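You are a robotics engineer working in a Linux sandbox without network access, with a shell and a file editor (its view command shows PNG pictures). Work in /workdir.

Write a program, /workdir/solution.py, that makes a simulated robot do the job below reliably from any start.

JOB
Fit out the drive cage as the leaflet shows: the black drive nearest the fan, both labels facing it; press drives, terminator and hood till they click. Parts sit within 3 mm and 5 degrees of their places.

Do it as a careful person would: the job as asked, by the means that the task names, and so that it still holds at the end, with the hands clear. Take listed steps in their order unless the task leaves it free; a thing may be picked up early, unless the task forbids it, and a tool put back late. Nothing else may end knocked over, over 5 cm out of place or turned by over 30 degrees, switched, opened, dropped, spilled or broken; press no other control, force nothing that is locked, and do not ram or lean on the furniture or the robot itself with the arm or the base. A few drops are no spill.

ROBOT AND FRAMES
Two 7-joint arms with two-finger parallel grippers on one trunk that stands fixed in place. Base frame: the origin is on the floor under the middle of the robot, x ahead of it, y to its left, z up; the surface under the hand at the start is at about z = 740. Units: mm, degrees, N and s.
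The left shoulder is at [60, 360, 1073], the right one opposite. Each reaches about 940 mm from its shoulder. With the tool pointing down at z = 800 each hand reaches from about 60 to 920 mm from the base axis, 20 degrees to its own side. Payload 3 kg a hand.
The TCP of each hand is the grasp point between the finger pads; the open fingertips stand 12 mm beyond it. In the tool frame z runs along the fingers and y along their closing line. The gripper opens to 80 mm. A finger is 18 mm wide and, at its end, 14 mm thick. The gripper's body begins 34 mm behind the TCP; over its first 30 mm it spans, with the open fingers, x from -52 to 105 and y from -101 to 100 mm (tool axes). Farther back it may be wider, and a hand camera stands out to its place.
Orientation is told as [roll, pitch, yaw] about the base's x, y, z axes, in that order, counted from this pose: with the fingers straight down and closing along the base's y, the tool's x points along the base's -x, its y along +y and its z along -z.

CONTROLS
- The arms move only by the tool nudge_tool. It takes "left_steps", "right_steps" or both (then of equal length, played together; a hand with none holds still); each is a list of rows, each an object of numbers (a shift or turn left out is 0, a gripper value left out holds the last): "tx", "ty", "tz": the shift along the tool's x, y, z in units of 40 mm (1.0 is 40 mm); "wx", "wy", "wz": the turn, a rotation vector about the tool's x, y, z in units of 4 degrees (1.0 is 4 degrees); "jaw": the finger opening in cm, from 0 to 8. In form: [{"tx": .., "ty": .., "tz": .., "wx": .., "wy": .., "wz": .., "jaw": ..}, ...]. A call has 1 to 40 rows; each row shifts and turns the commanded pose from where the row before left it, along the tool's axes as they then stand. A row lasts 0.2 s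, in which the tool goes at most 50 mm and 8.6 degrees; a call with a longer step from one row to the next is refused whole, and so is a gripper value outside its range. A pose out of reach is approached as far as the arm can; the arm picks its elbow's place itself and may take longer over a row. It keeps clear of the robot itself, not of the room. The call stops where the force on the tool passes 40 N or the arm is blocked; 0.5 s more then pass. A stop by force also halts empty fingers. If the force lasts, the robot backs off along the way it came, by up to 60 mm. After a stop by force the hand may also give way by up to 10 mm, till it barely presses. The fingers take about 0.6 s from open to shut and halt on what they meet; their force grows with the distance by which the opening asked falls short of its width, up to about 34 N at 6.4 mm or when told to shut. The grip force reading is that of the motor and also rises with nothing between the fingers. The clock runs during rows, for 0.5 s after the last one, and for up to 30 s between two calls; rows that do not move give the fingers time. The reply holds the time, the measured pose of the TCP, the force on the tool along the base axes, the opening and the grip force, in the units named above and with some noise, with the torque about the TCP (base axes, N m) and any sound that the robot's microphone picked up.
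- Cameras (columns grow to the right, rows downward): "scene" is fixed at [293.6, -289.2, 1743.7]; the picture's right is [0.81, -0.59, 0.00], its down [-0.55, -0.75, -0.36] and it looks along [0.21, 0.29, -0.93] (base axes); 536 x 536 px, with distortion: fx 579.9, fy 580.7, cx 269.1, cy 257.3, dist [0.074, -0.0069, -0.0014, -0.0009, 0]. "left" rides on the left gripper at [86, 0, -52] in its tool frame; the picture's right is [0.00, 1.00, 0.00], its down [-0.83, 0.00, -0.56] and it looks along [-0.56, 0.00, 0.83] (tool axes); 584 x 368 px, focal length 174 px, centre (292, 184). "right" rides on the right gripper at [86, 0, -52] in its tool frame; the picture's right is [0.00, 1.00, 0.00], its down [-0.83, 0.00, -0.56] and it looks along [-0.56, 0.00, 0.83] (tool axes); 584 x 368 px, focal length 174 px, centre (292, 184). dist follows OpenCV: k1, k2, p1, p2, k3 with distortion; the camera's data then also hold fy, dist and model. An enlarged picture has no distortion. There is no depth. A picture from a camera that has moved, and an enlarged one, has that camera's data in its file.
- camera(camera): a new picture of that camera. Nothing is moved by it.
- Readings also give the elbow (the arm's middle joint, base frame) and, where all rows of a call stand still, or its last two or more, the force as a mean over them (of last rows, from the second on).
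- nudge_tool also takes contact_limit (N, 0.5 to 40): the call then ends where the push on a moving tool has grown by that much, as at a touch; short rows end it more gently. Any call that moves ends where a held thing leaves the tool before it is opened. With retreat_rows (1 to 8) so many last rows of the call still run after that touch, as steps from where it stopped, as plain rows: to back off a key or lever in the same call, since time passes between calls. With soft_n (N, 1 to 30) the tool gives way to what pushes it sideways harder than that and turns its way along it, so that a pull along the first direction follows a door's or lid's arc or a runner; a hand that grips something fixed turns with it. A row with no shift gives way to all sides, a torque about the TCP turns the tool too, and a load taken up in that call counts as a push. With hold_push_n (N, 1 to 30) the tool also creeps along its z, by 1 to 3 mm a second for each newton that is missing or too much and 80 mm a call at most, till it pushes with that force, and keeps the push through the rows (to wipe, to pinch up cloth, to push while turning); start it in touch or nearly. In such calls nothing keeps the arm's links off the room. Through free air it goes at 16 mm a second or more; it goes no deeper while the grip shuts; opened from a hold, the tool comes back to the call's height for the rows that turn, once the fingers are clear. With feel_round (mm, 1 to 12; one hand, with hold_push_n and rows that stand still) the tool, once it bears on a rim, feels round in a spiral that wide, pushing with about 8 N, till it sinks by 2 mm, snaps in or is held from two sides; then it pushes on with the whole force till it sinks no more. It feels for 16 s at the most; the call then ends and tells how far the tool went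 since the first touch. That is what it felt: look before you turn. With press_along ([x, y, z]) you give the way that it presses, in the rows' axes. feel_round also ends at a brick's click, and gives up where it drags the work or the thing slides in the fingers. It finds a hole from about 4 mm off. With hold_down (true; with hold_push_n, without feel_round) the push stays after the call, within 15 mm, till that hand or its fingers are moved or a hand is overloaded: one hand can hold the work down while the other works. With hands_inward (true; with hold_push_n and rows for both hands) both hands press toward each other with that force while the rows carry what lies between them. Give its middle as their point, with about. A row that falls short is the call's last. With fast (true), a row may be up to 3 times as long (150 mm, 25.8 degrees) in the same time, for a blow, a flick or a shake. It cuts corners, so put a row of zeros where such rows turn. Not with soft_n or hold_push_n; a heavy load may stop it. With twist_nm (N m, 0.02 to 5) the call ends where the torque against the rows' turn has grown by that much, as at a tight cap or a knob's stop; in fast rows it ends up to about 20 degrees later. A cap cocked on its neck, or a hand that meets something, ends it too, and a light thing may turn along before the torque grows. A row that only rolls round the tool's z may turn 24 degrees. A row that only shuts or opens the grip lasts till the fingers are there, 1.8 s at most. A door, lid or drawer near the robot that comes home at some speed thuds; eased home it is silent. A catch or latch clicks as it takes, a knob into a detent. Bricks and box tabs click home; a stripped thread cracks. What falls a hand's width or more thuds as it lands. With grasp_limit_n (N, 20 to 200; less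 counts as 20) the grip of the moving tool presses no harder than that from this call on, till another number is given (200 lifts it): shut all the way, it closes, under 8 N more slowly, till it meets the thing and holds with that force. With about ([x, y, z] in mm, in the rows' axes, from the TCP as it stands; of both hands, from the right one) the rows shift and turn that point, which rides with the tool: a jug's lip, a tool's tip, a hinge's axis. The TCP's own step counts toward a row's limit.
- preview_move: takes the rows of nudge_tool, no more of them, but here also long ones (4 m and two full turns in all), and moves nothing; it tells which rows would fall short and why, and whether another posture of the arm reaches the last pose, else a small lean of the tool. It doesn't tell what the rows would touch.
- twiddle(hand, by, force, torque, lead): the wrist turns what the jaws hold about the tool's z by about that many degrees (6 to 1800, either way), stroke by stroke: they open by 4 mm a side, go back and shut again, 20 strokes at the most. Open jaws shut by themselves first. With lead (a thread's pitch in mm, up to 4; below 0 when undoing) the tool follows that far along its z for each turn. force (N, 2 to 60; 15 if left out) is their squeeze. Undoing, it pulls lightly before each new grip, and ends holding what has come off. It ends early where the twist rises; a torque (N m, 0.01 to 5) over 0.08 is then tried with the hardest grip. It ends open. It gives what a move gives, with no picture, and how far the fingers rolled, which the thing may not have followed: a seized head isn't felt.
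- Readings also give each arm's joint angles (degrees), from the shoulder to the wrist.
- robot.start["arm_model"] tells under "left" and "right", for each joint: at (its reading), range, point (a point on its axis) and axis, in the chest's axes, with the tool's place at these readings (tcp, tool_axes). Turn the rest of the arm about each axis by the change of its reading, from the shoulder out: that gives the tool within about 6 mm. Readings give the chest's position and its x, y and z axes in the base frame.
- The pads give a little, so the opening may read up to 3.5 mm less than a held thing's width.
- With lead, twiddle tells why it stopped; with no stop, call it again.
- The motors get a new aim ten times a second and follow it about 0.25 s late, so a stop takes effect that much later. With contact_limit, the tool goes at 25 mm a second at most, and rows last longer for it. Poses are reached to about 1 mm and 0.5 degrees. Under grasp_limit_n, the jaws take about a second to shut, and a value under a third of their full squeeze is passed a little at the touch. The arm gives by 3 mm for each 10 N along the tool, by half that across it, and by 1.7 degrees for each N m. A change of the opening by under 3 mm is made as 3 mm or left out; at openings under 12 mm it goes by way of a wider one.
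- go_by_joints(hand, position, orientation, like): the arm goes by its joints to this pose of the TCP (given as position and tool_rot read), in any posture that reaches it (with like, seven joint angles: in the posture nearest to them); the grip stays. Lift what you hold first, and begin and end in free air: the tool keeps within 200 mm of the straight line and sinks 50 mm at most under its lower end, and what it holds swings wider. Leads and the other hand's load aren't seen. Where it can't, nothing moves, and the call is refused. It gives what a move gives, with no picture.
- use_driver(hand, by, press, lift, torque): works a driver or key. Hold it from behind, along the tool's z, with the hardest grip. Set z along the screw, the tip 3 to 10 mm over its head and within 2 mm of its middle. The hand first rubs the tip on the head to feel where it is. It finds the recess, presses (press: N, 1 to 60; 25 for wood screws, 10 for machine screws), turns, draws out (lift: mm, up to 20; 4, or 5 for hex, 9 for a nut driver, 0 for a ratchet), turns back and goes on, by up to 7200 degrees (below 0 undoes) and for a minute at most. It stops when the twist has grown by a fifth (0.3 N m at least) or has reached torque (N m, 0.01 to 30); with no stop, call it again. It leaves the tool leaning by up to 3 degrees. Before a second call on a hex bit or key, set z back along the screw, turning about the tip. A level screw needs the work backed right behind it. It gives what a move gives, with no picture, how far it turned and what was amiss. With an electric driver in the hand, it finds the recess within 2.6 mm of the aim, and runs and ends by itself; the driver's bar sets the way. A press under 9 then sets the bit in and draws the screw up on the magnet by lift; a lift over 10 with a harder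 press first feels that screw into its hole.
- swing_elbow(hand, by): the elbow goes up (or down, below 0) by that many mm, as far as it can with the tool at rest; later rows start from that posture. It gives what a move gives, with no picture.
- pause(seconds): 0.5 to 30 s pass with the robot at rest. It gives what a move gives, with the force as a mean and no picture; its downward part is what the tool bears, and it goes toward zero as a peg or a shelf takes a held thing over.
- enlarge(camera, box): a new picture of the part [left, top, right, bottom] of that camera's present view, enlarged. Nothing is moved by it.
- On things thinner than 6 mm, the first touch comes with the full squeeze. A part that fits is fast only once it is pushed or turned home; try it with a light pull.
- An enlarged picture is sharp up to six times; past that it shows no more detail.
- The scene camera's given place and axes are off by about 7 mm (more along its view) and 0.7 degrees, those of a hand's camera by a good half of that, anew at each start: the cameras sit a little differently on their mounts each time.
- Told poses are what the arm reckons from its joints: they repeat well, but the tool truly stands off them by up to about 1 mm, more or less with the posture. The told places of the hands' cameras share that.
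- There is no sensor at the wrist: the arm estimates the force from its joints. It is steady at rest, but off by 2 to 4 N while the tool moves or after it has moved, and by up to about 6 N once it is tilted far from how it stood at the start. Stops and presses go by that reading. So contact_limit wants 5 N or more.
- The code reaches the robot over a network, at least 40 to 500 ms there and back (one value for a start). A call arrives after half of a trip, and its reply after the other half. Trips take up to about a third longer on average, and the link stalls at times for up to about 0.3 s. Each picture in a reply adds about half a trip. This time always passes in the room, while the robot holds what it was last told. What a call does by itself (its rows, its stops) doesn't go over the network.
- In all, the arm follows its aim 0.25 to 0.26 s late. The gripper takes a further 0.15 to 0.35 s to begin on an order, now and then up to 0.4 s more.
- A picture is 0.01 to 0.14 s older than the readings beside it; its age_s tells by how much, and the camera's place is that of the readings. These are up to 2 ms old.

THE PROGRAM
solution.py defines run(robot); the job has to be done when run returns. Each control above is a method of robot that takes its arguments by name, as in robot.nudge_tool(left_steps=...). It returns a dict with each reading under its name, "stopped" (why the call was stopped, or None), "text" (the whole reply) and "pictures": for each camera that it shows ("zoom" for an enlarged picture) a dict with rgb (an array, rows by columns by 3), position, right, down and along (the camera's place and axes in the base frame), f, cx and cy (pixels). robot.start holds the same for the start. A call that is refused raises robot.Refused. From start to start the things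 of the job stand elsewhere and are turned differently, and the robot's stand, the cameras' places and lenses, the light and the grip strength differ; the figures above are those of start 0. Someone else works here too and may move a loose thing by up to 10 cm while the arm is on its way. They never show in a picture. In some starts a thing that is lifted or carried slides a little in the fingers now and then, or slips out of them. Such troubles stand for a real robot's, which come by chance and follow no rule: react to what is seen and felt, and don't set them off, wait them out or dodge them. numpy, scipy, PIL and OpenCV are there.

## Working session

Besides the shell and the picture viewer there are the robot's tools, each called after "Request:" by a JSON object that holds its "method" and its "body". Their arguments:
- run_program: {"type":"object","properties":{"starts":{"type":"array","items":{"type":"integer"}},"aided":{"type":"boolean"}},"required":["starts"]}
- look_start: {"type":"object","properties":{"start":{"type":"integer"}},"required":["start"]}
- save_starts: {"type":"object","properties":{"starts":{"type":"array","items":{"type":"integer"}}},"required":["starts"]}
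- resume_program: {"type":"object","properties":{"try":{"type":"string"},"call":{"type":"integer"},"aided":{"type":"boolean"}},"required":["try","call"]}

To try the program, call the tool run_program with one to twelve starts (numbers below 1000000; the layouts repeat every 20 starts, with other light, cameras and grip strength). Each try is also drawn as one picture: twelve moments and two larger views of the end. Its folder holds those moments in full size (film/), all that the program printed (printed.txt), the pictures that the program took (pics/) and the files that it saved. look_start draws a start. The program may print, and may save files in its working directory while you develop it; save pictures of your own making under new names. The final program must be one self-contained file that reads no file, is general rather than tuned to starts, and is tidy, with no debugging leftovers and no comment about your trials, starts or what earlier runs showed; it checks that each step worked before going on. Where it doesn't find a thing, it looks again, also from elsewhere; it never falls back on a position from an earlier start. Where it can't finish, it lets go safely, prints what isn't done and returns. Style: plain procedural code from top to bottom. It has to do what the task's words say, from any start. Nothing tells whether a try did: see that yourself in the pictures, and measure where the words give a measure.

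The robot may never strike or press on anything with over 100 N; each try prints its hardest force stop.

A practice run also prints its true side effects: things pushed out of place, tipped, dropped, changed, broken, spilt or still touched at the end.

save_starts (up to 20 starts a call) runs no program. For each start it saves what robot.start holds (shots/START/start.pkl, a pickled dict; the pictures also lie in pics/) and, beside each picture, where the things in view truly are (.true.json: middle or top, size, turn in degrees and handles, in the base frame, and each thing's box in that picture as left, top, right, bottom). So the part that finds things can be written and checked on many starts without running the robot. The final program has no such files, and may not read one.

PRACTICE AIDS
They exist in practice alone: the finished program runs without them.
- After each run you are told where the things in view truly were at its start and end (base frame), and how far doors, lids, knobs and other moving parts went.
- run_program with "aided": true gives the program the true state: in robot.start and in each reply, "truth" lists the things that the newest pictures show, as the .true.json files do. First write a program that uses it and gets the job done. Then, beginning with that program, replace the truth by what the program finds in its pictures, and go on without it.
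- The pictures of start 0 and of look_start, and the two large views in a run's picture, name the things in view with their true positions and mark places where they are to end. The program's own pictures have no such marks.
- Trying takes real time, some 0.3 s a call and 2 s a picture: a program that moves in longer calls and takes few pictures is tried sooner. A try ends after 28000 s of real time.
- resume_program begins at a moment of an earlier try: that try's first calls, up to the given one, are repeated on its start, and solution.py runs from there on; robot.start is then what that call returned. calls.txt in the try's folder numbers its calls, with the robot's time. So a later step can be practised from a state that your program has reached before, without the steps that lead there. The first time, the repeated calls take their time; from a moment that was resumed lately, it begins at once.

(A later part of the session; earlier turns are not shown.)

```bash
cd /workdir && mkdir -p bak_c10a && cp p?_*.py bak_c10a/ && cat p2_vision.py
```

```text
# --------------------------------------------------------------------------------------------- vision


def tint(colours):
    return np.log((colours[..., ::2] + 14) / (colours[..., 1:2] + 14))


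def prepare(shot, pose, screen):
    """A picture with its gradients. `screen` lists the shapes, with poses, that ride in front of the camera."""
    image = cv2.GaussianBlur(shot["rgb"].astype(np.float32), (0, 0), .8)
    slopes = [cv2.Sobel(image, -1, *axis, scale=1 / 8) for axis in ((1, 0), (0, 1))]
    grain = np.percentile(np.sqrt((slopes[0] ** 2 + slopes[1] ** 2).mean(2)), 35)
    faint = .008 * cv2.GaussianBlur(image.mean(2), (0, 0), 2) + 1.7 * np.float32(grain) + .1
    return dict(rgb=shot["rgb"], slopes=slopes, faint=faint, tint=tint(image), pose=pose, screen=screen, f=shot["f"],
                centre=np.array([shot["cx"], shot["cy"]]) - .5, size=np.array(shot["rgb"].shape[1::-1]))


def project(picture, points):
    local = carry(inv(picture["pose"]), points)
    return picture["centre"] + picture["f"] * local[..., :2] / np.maximum(local[..., 2:], 1)


def rays_through(picture, pixels):
    return unit(np.c_[(pixels - picture["centre"]) / picture["f"], np.ones(len(pixels))]) @ picture["pose"][:3, :3].T


def sample(image, pixels):
    return cv2.remap(image, pixels.astype(np.float32), None, cv2.INTER_LINEAR, borderMode=cv2.BORDER_CONSTANT)


def cast(scene, origin, rays):
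    """How far each ray goes into the scene, and the colour and normal of the face that it meets."""
    depth, face = np.full(len(rays), np.inf), np.full((len(rays), 6), np.nan)
    for shape, pose in scene:
        middle = carry(pose, middle_of(shape)) - origin
        radius = np.linalg.norm(shape["high"] - shape["low"]) / 2
        near = np.flatnonzero(np.linalg.norm(np.cross(rays, middle), axis=1) < radius)
        normals = shape["normals"] @ pose[:3, :3].T
        gap = (shape["offsets"] + normals @ (pose[:3, 3] - origin)).astype(np.float32)
        slope = (normals @ rays[near].T + 1e-9).astype(np.float32)
        length = gap[:, :, None] / slope
        entries = np.where(slope < 0, length, 0)
        enter, leave = entries.max(1), np.where(slope < 0, np.inf, length).min(1)
        enter[(enter > leave) | (enter <= 0)] = np.inf
        hit = np.flatnonzero(enter.min(0) < depth[near])
        first = enter[:, hit].argmin(0)
        depth[near[hit]] = enter[first, hit]
        face[near[hit]] = np.c_[shape["colours"][first], normals[first, entries[first, :, hit].argmax(1)]]
    return depth, face


def edges_in(picture, shape, pose, scene):
    """The edge points that should show: place, pixel, normal in the picture, the colours on both sides, weight."""
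    eye, scene = picture["pose"][:3, 3], scene + picture["screen"] + [(shape, pose)]
    points, along = carry(pose, shape["points"]), shape["along"] @ pose[:3, :3].T
    pixels = project(picture, points)
    tangent = project(picture, points + along) - pixels
    span = np.linalg.norm(points - eye, axis=1)
    square = np.minimum(np.linalg.norm(tangent, axis=1) * span / picture["f"], 1)
    keep = np.flatnonzero((np.abs(pixels - picture["size"] / 2) < picture["size"] / 2 - 4).all(1) & (square > .1))
    keep = keep[np.linspace(0, len(keep) - 1, min(len(keep), 2200)).astype(int)]
    keep = keep[cast(scene, eye, unit(points[keep] - eye))[0] > span[keep] - .3]
    normal = unit(tangent[keep]) @ [[0, 1], [-1, 0]]
    beside = (pixels[keep] + np.multiply.outer((-2, -.3, .3, 2), normal)).reshape(-1, 2)
    faces = cast(scene, eye, rays_through(picture, beside))[1].reshape(4, len(keep), 6)
    change = (np.abs(np.diff(np.log(faces[..., :3] + 14), axis=0)).mean(2)
              + .2 * np.linalg.norm(np.diff(faces[..., 3:], axis=0), axis=2))
    own, crowd = np.nan_to_num(change[1], nan=.5) + .03, np.nan_to_num(change[::2]).sum(0)
    weight = square[keep] * np.clip(own / .5, .3, 1) * own / (own + 2 * crowd)
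    return points[keep], pixels[keep], normal, faces[::3, :, :3], weight


def matches(picture, pixels, normal, colours, reach):
    """The clearest fitting edges of the picture across each point: their offsets in pixels and their strengths."""
    offsets = np.arange(-reach, reach + 1.)
    tangent = normal @ [[0, 1], [-1, 0]]
    spots = pixels[:, None] + offsets[:, None] * normal[:, None]
    gx, gy = (sum(sample(s, spots + k * tangent[:, None]) for k in (-1.5, 0, 1.5)) / 3 for s in picture["slopes"])
    across, along = (gx * v[:, :1, None] + gy * v[:, 1:, None] for v in (normal, tangent))
    size = np.sqrt((across ** 2).mean(2))
    clear = np.maximum(size - 1.5 * np.sqrt((along ** 2).mean(2)), 0) ** 2
    strength = clear / (clear + sample(picture["faint"], spots) ** 2 + 1e-6)
    step = np.nan_to_num((colours[1] - colours[0]) / (colours.mean((0, 2))[:, None] + 14))
    agree = (unit(across) * unit(step)[:, None]).sum(2)
    strength *= 1 - np.clip(np.linalg.norm(step, axis=1, keepdims=True) - .7, 0, .7) * np.clip(.3 - agree, 0, 1)
    for side, wanted in zip((-2.5, 2.5), tint(colours)):
        miss = np.linalg.norm(sample(picture["tint"], spots + side * normal[:, None]) - wanted[:, None], axis=2)
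        allowed = .3 + .3 * np.linalg.norm(wanted, axis=1, keepdims=True)
        strength *= .3 + .7 / (1 + np.nan_to_num(miss / allowed) ** 6)
    before, peak, after = size[:, :-2], size[:, 1:-1], size[:, 2:]
    strength = strength[:, 1:-1] * (peak > before) * (peak >= after)
    place = offsets[1:-1] + np.clip((after - before) / np.maximum(4 * peak - 2 * after - 2 * before, 1e-9), -.5, .5)
    best = np.argsort(-strength, axis=1)[:, :6]
    return np.take_along_axis(place, best, 1), np.take_along_axis(strength, best, 1)


def fit(shape, guess, pictures, scene, spread, axes=None):
    """Lay the shape's edges on those of the pictures; gives the pose and the share of edges found.

    `spread` is the doubt about the guess, as three shifts and three turns in the frame `axes`.
    """
    if axes is None:
        axes = guess @ frame(middle_of(shape))
    spread, total, share = np.array(spread, float), np.zeros(6), 0
    for scale in (1, .2, .05):
        moved = [axes @ twist(total + nudge) @ inv(axes) for nudge in np.r_[np.zeros((1, 6)), np.diag(spread) / 100]]
        parts = []
        for picture in pictures:
            points, pixels, normal, colours, weight = edges_in(picture, shape, moved[0] @ guess, scene)
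            if len(points):
                rate = np.stack([((project(picture, carry(m @ inv(moved[0]), points)) - pixels) * normal).sum(1) * 100
                                 for m in moved[1:]], 1)
                reach = int(np.clip(2.5 * scale * np.linalg.norm(rate, axis=1).max(), 7, 70))
                places, strengths = matches(picture, pixels, normal, colours, reach)
                grain = np.maximum(.3 * picture["f"] / np.linalg.norm(points - picture["pose"][:3, 3], axis=1), 1)
                parts.append((rate / grain[:, None], weight, places / grain[:, None], strengths))
        if sum(part[1].sum() for part in parts) < 6:
            return guess, 0
        change, share = best_change(*map(np.concatenate, zip(*parts)), total / spread, scale)
        total += change * spread
    return axes @ twist(total) @ inv(axes) @ guess, share / np.mean([picture["clarity"] for picture in pictures])


def best_change(rate, weight, places, strengths, gone, scale):
    """The change of pose, in units of its doubt, that puts most points on edges: drawn by lot, then refined."""
    def agreement(changes, width, rows=slice(None)):
        miss = places[rows] - (changes @ rate[rows].T)[:, :, None]
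        return strengths[rows] * np.exp(-.5 * (miss / width) ** 2), miss

    def share(changes, width, rows=slice(None)):
        return agreement(changes, width, rows)[0].max(2) @ weight[rows] / weight[rows].sum()

    # Points that alone pin down some direction count for more than those of a long edge.
    leverage = (rate @ inv((rate.T * weight) @ rate / weight.sum() + np.eye(6) / 20) * rate).sum(1)
    weight = weight * np.sqrt(leverage + .5)
    width = max(1.5, .18 * scale * np.linalg.norm(rate, axis=1).mean())
    changes = np.zeros((1, 6))
    if scale > .1:
        drawn = np.random.default_rng(0).normal(size=(int(2000 * scale), 6)) * scale
        merit = share(drawn, width, slice(None, None, 1 + len(rate) // 200))
        changes = np.r_[changes, drawn[np.argsort(-merit)[:int(4 + 16 * scale)]]]
    for width in np.r_[np.geomspace(width, 1, 8), .9, .9]:
        pull, miss = agreement(changes, width)
        trust = pull * (weight * 120 / weight.sum() / width ** 2)[:, None] / (pull.sum(2, keepdims=True) + .2)
        normal = (rate.T * trust.sum(2)[:, None]) @ rate + np.eye(6)
        changes += np.linalg.solve(normal, ((trust * miss).sum(2) @ rate - changes - gone)[:, :, None])[:, :, 0]
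    shares = share(changes, 1.2)
    best = np.argmax(shares - .003 * ((changes + gone) ** 2).sum(1))
    return changes[best], shares[best]


def search(shape, height, picture, around, radius, count):
    """Likely poses of an upright shape with its origin at this height, by its level edges as seen from above."""
    above = np.array([0, 0, 1e4])
    span = np.linalg.norm(shape["points"] - above, axis=1)
    top = np.flatnonzero((cast([(shape, np.eye(4))], above, unit(shape["points"] - above))[0] > span - 3)
                         & (np.abs(shape["along"][:, 2]) < .01))
    top = top[np.linspace(0, len(top) - 1, min(len(top), 200)).astype(int)]
    points, lengthwise = shape["points"][top], np.abs(shape["along"][top, 0]) > .5
    extent = np.linalg.norm(points[:, :2], axis=1).max()
    cell = np.clip(extent / 55, 1.2, 2.5)
    inner, rim = int(radius / cell), int(extent / cell) + 2
    grid = np.stack(np.meshgrid(*[np.arange(-inner - rim, inner + rim + 1) * cell] * 2), 2) + around[:2]
    levels = np.round(points[:, 2] / 3).astype(int)
    layers = {}
    for level in set(levels):
        spots = project(picture, np.dstack([grid, np.full(grid.shape[:2], height + 3. * level)]))
        gx, gy = (sample(s, spots) for s in picture["slopes"])
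        dx, dy = (gx * d[..., :1] + gy * d[..., 1:] for d in np.gradient(spots, axis=(1, 0)))
        turn, power = ((dx + 1j * dy) ** 2).sum(2), (gx ** 2 + gy ** 2).mean(2)
        clear = power / (power + 4 * sample(picture["faint"], spots) ** 2 + 1e-6)
        layers[level] = (clear * turn / (np.abs(turn) + 1e-12)).astype(np.complex64)
    found = []
    for yaw in np.arange(0, 360, 3):
        score, answers = np.zeros((2 * inner + 1,) * 2, np.float32), {}
        for level, layer in layers.items():
            aligned = (layer * np.complex64(np.exp(-2j * np.radians(yaw)))).real
            for flag in (False, True):
                answer = np.maximum(-aligned if flag else aligned, 0)
                answers[level, flag] = cv2.dilate(answer * answer * answer, np.ones((3, 3)))
        shifts = np.round(carry(frame(angles=(0, 0, yaw)), points)[:, :2] / cell).astype(int) + rim
        for (x, y), level, flag in zip(shifts, levels, lengthwise):
            score += answers[level, flag][y:y + len(score), x:x + len(score)]
        score = cv2.GaussianBlur(score, (0, 0), .8)
        for y, x in np.argwhere((score == cv2.dilate(score, np.ones((9, 9)))) & (score > .6 * score.max())):
            found.append((score[y, x], yaw, *grid[y + rim, x + rim]))
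    poses = []
    for _, yaw, x, y in sorted(found, reverse=True):
        if all(np.hypot(*(pose[:2, 3] - (x, y))) > 10 or abs(wrap(heading(pose) - yaw)) > 15 for pose in poses):
            poses.append(frame((x, y, height), (0, 0, yaw)))
        if len(poses) == count:
            break
    return poses


def likeness(picture, colours, scene):
    """At half size: how much more each pixel looks like each colour than like the known scene; the scene's depth."""
    image = np.log(cv2.resize(picture["rgb"].astype(np.float32), None, None, .5, .5, cv2.INTER_AREA) + 14)
    rays = rays_through(picture, np.argwhere(image[..., 0])[:, ::-1] * 2 + .5)
    hits = [cast(scene + picture["screen"], picture["pose"][:3, 3], some) for some in np.array_split(rays, 8)]
    depth, face = (np.concatenate(part).reshape(*image.shape[:2], -1) for part in zip(*hits))
    bare = np.isinf(depth[..., 0])
    face[bare] = (*GREY, 0, 0, 1)
    image -= np.median(image[bare], 0) - np.log(np.add(GREY, 14))

    def odds(colour, shade):
        wanted = np.log(colour + 14)
        miss, doubt = image - wanted, .025 + .2 * wanted.std(-1)
        return np.exp(-.5 * ((miss.mean(2) - shade) / .35) ** 2 - .5 * (miss.std(2) / doubt) ** 2)

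    known, maps = odds(face[..., :3], .55 * face[..., 5] - .5) + .05, []
    for colour in colours:
        expected = cv2.dilate((face[..., :3] == colour).all(2).astype(np.uint8), np.ones((3, 3)))
        maps.append(np.minimum(.6 - known / (odds(colour, -.1) + known), 1 - expected))
    return np.array(maps), depth[..., 0]


def skin(shape):
    """Points spread over a shape's faces, counted from its middle, with their colours and normals."""
    size, samples = shape["high"] - shape["low"], []
    for way in np.r_[np.eye(3), -np.eye(3)]:
        rays = unit(size * LOT.uniform(-.5, .5, (int(70 / abs(size @ way) / (1 / size).sum()) + 3, 3)) - 3e3 * way)
        depth, face = cast([(shape, np.eye(4))], middle_of(shape) + 3e3 * way, rays)
        met = np.isfinite(depth)
        samples.append(np.c_[3e3 * way + rays[met] * depth[met, None], face[met]])
    return np.split(np.concatenate(samples), 3, axis=1)


def locate(shape, pictures, scene, around, radius, count):
    """Likely poses of a shape that may lie anyhow: those at which it covers blots of its colours in all pictures."""
    half = (shape["high"] - shape["low"]) / 2
    points, colours, normals = skin(shape)
    colours, paint, counts = np.unique(colours, axis=0, return_inverse=True, return_counts=True)
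    ring = np.array([p for p in itertools.product((-1, -.6, 0, .6, 1), repeat=3) if (np.abs(p) == 1).sum() == 2])
    ring = ring * half + np.trunc(ring) * 5
    views = [(picture, *likeness(picture, colours, scene)) for picture in pictures]

    def read(picture, maps, depth, spots, layer=0):
        x, y = np.moveaxis(np.round(project(picture, spots) / 2 - .25).astype(int), -1, 0)
        inside = (x >= 0) & (y >= 0) & (x < depth.shape[1]) & (y < depth.shape[0])
        x, y, span = x * inside, y * inside, np.linalg.norm(spots - picture["pose"][:3, 3], axis=-1)
        return maps[layer, y, x] * inside * (depth[y, x] > span - 3)

    def merit(states):
        axes = Rotation.from_rotvec(states[:, 3:]).as_matrix()
        spots, beside = (local @ axes.transpose(0, 2, 1) + states[:, None, :3] for local in (points, ring))
        astray = np.abs(states[:, :2] - around[:2]).max(1) - radius
        total = -np.maximum(TABLE - 1 - spots[..., 2].min(1), astray).clip(0) / 10
        for picture, maps, depth in views:
            eye = (picture["pose"][:3, 3] - states[:, None, :3]) @ axes
            facing = np.maximum(unit(eye[:, 0]) @ normals.T, 0)
            ends = [(side * half - eye) / (ring - eye) for side in (-1, 1)]
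            outside = np.minimum(*ends).max(2) > np.maximum(*ends).min(2)
            total += (read(picture, maps, depth, spots, paint.ravel()) * facing).sum(1) / 50
            total -= (read(picture, np.maximum(maps.max(0), 0)[None], depth, beside) * outside).sum(1) / 40
        return total

    cloud, odds = LOT.uniform((-radius, -radius, 0), (radius, radius, 200), (300000, 3)) + (*around[:2], TABLE), 0
    for picture, maps, depth in views:
        blots = cv2.blur(maps[counts > len(points) / 8].max(0), (3, 3))
        too_wide = np.ones([int(np.median(half) * picture["f"] / 250) + 6] * 2)
        odds += read(picture, (blots - cv2.morphologyEx(blots, cv2.MORPH_OPEN, too_wide).clip(0))[None], depth, cloud)
    odds = odds.clip(0) ** 3 + 1e-9
    states = np.c_[LOT.choice(cloud, 1500, p=odds / odds.sum()), Rotation.from_quat(LOT.normal(size=(1500, 4))).as_rotvec()]
    merits = merit(states)
    for step in np.geomspace(18, 1.5, 90):
        change = LOT.normal(size=states.shape) * LOT.uniform(0, 1.2 * step, (len(states), 1))
        turns = Rotation.from_rotvec(change[:, 3:] * 1.3 / np.linalg.norm(half)) * Rotation.from_rotvec(states[:, 3:])
        tried = np.c_[states[:, :3] + change[:, :3], turns.as_rotvec()]
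        scores = merit(tried)
        states, merits = np.where((scores > merits)[:, None], tried, states), np.maximum(scores, merits)
        keep = np.argsort(-merits)[:int(len(merits) * .97) + 3]
        states, merits = states[keep], merits[keep]
    best = []
    for state in states:
        if len(best) < count and all(np.linalg.norm((state - other)[:3]) > 15 for other in best):
            best.append(state)
    return [twist(np.r_[state[:3], np.degrees(state[3:])]) @ frame(-middle_of(shape)) for state in best]
```

```bash
cd /workdir && cat p3_motion.py
```

```text
# --------------------------------------------------------------------------------------------- motion

NOW = {}  # the robot and its latest readings
ARMS = {"left": dict(side=1), "right": dict(side=-1)}
OTHER = {"left": "right", "right": "left"}
WORLD = {}  # the pose of each thing that is not in a hand
BASE = {}  # for each part, the holder or cage that it stands on; None if it lies loose
HINTS = {}  # for a part that has slipped out, the poses at which it may have come to rest
CLICKED = set()


class Trouble(Exception):
    """A step did not go as planned."""


def call(control, **arguments):
    try:
        reply = getattr(NOW["robot"], control)(**arguments)
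    except NOW["robot"].Refused as refusal:
        raise Trouble(f"{control} was refused: {refusal}") from refusal
    NOW.update(reply)
    NOW["clicks"] += any(sound in str(reply.get("heard")) for sound in ("snap", "click"))
    return reply


def tool(hand):
    return frame(NOW[hand + "_position"], NOW[hand + "_tool_rot"]) @ DOWN


def pose_of(base):
    return WORLD[base] if base else np.eye(4)


def camera_pose(shot):
    pose = frame(shot["position"])
    pose[:3, :3] = Rotation.from_matrix(np.transpose([shot["right"], shot["down"], shot["along"]])).as_matrix()
    return pose


def wake(robot):
    NOW.update(robot.start, robot=robot, clicks=0)
    for notes in (WORLD, BASE, HINTS, CLICKED):
        notes.clear()
    for hand, arm in ARMS.items():
        shot = robot.start["pictures"][hand]
        shoulder = NOW["chest position"] + np.dot(robot.start["arm_model"][hand]["point"][0], NOW["chest axes"])
        ground = np.median(shot["rgb"], (0, 1)) + 1  # mostly the grey table, so it tells the camera's colour cast
        arm.update(aim=tool(hand), shoulder=shoulder, camera=inv(tool(hand)) @ camera_pose(shot), mount=np.eye(4),
                   lens={key: shot[key] for key in ("f", "cx", "cy")}, size=np.array(shot["rgb"].shape[1::-1]),
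                   balance=np.float32((1.02, 1, .94) * (ground[1] / ground)), clarity=.8, held=None)
    NOW["wall"] = ARMS["right"]["shoulder"][1] - 190  # the y beyond which the room is not taken to be free


def posture(hand, pose):
    """The arm at this tool pose, elbow up: elbow, wrist, the span from shoulder to wrist and the wrist's angles."""
    shoulder, (x, y, axis, tcp) = ARMS[hand]["shoulder"], np.moveaxis(pose[..., :3, :], -1, 0)
    forearm = unit(tcp - shoulder)
    for _ in range(4):
        out = unit(forearm - axis * dot(forearm, axis))
        wrist = tcp - 207 * axis - 88 * out
        way = unit(wrist - shoulder)
        span, up = dot(wrist - shoulder, way), unit((0, 0, 1) - way * way[..., 2:])
        near = (span ** 2 + 326.6 ** 2 - 392.8 ** 2) / (2 * span)
        elbow = shoulder + near * way + np.sqrt(np.maximum(326.6 ** 2 - near ** 2, 0)) * up
        forearm = unit(wrist - elbow - 82 * up)
    roll, bend = np.arccos(np.clip([dot(unit(np.cross(forearm, axis)), np.cross(up, way)), dot(forearm, axis)], -1, 1))
    turn = -ARMS[hand]["side"] * np.arctan2(dot(out, y), -dot(out, x))
    return elbow, wrist, span[..., 0], np.degrees([roll, bend, turn])[..., 0]


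def within_reach(hand, pose, span=706):
    """The pose, drawn level towards the shoulder as far as the arm needs."""
    for _ in range(3):
        inward = unit((ARMS[hand]["shoulder"] - pose[:3, 3]) * (1, 1, 0))
        pose = frame(inward * max(posture(hand, pose)[2] - span, 0)) @ pose
    return pose


def stance(hand, pose):
    """Position, roll, pitch and yaw, with the yaw counted within the wrist's range."""
    roll, pitch, yaw = Rotation.from_matrix((pose @ DOWN)[:3, :3]).as_euler("xyz", degrees=True)
    x, y, _ = pose[:3, 3] - ARMS[hand]["shoulder"]
    middle = np.degrees(np.arctan2(y, x)) - 45 * ARMS[hand]["side"]
    return np.r_[pose[:3, 3], roll, pitch, middle + wrap(yaw - middle)]


def line(hand, start, goal, step=40, eased=True):
    """Poses one row apart from `start` to `goal`."""
    a, b = stance(hand, start), stance(hand, goal)
    rows = max(np.linalg.norm((b - a)[:3]) / step, np.abs(b - a)[3:].sum() / 7.5)
    count = int(rows) + (3 if eased and rows > .3 else 1)
    pace = np.minimum(np.minimum(np.arange(count) + 1, count - np.arange(count)), 3 if eased else 1) / 3
    return [frame(s[:3], s[3:]) @ DOWN for s in a + np.outer(np.cumsum(pace) / pace.sum(), b - a)]


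def follow(hand, poses, jaw=None, **options):
    """Take the tool through poses that are one row apart; tells why it stopped, if it did."""
    arm = ARMS[hand]
    for first in range(0, len(poses), 40):
        batch = poses[first:first + 40]
        steps = [untwist(inv(a) @ b) / (40, 40, 40, 4, 4, 4) for a, b in zip([arm["aim"]] + batch, batch)]
        rows = [dict(zip(("tx", "ty", "tz", "wx", "wy", "wz"), step.tolist())) for step in steps]
        if jaw is not None:
            rows[0]["jaw"] = min(jaw / 10, 8)
        stopped = call("nudge_tool", **{hand + "_steps": rows}, **options)["stopped"]
        arm["aim"] = tool(hand) if stopped else batch[-1]
        if arm["held"] and NOW[hand + "_width"] < arm["width"] - 2:
            name, arm["held"] = arm["held"], None
            WORLD[name], BASE[name] = pose_of(BASE[name]) @ arm["origin"], None
            HINTS[name] = [standing(tool(hand) @ arm["grip"], TABLE - shape_of(name)["low"][2]), arm["goal"]]
            raise Trouble(f"the {name} slipped out of the fingers")
        if stopped:
            return stopped
    return None


def glide(hand, poses, jaw=None):
    """A move through free air, which has to arrive; where it falls short, the rest is tried once more."""
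    for _ in range(2):
        stopped = follow(hand, poses, jaw)
        miss = np.linalg.norm(untwist(inv(poses[-1]) @ tool(hand)).reshape(2, 3), axis=1)
        if (miss > (2.5, 1.5)).any():
            ARMS[hand]["aim"] = tool(hand)
        if not stopped and (miss < (8, 4)).all():
            return
        if stopped or miss[0] > 30:
            break
        poses = line(hand, tool(hand), poses[-1])
    raise Trouble(f"the {hand} arm did not arrive ({stopped or 'out of reach'})")


def move(hand, goal, step=40, jaw=None):
    glide(hand, line(hand, ARMS[hand]["aim"], goal, step), jaw)


def creep(hand, by, limit, up=(0, 0, 1)):
    """A straight move up or down, slowest near both ends, that ends at a push of `limit`; tells whether it did."""
    start, way = ARMS[hand]["aim"], [0]
    while way[-1] < abs(by):
        way.append(min(way[-1] + (4.9 if 26 < way[-1] < abs(by) - 18 else 2.2), abs(by)))
    stopped = follow(hand, [raised(start, np.sign(by) * gone, up) for gone in way[1:]], contact_limit=limit)
    if "row's line" in str(stopped):
        ARMS[hand]["aim"] = raised(start, (tool(hand) - start)[:3, 3] @ up, up)
    return bool(stopped)


def descend(hand, goal):
    """Level to above the goal, then down to it; nothing may be in the way."""
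    drop = max(ARMS[hand]["aim"][2, 3] - goal[2, 3], 0)
    move(hand, raised(goal, drop), 15)
    if drop > 0 and creep(hand, -drop, 8):
        move(hand, raised(ARMS[hand]["aim"], 8))
        raise Trouble(f"the {hand} hand met something on its way down")


def settle(hand, goal, tip):
    """Bring the point `tip` of the tool frame onto its place at `goal`, by the running mean of the arm's misses."""
    for count in (1, 2, 3):
        miss = carry(goal, tip) - carry(tool(hand), tip)
        if np.linalg.norm(miss[:2]) < .4 and abs(miss[2]) < 1:
            return
        move(hand, frame(miss / max(count - .5, 1)) @ ARMS[hand]["aim"])


def bear(hand, force):
    """Shift the aim by as much as the arm gives, so that the force on the tool comes close to this one."""
    axes, aim = tool(hand)[:3, :3], ARMS[hand]["aim"]
    shift = axes @ ((NOW[hand + "_force"] - force) @ axes * (.13, .13, .29))
    follow(hand, [frame(shift * part) @ aim for part in (.5, 1, 1, 1, 1)])


def jaws(hand, opening):
    """Open or shut the fingers; gives their width, or 0 if the hand was pushed away meanwhile."""
    stopped = follow(hand, [ARMS[hand]["aim"]], opening)
    follow(hand, [ARMS[hand]["aim"]] * 2)
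    return 0 if stopped else NOW[hand + "_width"]


def ceiling():
    """A height a little above all things."""
    return max([outline(name, place)[:, 2].max() for name, place in WORLD.items()] + [TABLE + 165]) + 22


def aloft(pose, load=None):
    """The pose, raised so that the hand and its load (name and grip) pass over all things."""
    points = gripper(80)["points"] if load is None else np.r_[gripper(80)["points"], outline(*load)]
    return raised(pose, max(ceiling() - carry(pose, points)[:, 2].min(), 0))


def load_of(hand):
    return (ARMS[hand]["held"], ARMS[hand]["grip"]) if ARMS[hand]["held"] else None


def straighten(hand):
    """Turns of the hand draw the elbow aside; bring it back to the top, with the tool where it is."""
    joints, (x, y, _) = np.array(NOW[hand + "_joint angles"]), tool(hand)[:3, 3] - ARMS[hand]["shoulder"]
    if abs(joints[2]) > 15:
        joints[[0, 2]] = np.degrees(np.arctan2(y, x)), 0
        call("go_by_joints", hand=hand, position=NOW[hand + "_position"], orientation=NOW[hand + "_tool_rot"],
             like=joints.tolist())
        ARMS[hand]["aim"] = tool(hand)


def travel(hand, goal, jaw=None):
    """Up and across to above the goal, with the other arm out of the way. Empty fingers take the opening."""
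    start, load = ARMS[hand]["aim"], load_of(hand)
    if not np.allclose(goal, parking(hand)):
        park(OTHER[hand])
    up = within_reach(hand, aloft(start, load))
    path = [] if np.allclose(start, up, atol=.5) else line(hand, start, up)
    if not load:
        if path:
            glide(hand, path)
        straighten(hand)
        path = []
    for pose in line(hand, up, aloft(goal, load), 36):
        path += line(hand, ([ARMS[hand]["aim"]] + path)[-1], within_reach(hand, aloft(pose, load)), 48, False)
    glide(hand, path, None if load else jaw)
    if not load:
        straighten(hand)


def parking(hand):
    """The left hand waits out to its side, the right one short of the wall."""
    shoulder = ARMS[hand]["shoulder"]
    aside = 280 if hand == "left" else NOW["wall"] + 190 - shoulder[1]
    return frame(shoulder + (0, 0, 77), (0, 0, np.degrees(np.arcsin(aside / 480)))) @ frame((480, 0, 0)) @ DOWN


def park(hand):
    if np.linalg.norm((ARMS[hand]["aim"] - parking(hand))[:3, 3]) > 20:
        travel(hand, parking(hand))


def clearance(hand, pose, opening, things):
    """The least gap between the hand or forearm at this pose and the things or the bounds of the free room."""
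    body = gripper(opening)
    elbow, wrist = posture(hand, pose)[:2]
    forearm = wrist + np.outer(np.linspace(0, 1, 9), elbow - wrist)
    points = carry(pose, body["points"][::3])
    bounds = np.array([(0, 0, 1), (0, 1, 0), (-.81, 0, .58), (0, -.71, .71)])
    sides = (0, NOW["wall"], 0, WORLD["rail holder"][1, 3] + 400)
    limits = (bounds * [(NOW["back"], y, TABLE) for y in sides]).sum(1)
    gap = (np.minimum((carry(pose, body["points"]) @ bounds.T).min(0), (forearm @ bounds.T).min(0) - 65) - limits).min()
    for name, place in things.items():
        shape = shape_of(name)
        if gap > 0 and np.linalg.norm(place[:2, 3] - pose[:2, 3]) < 450:
            gap = min(gap, distance(shape, carry(inv(place), points)).min(),
                      distance(shape, carry(inv(place), forearm)).min() - 65,
                      distance(body, carry(inv(pose) @ place, shape["points"][::2])).min())
    return gap
```

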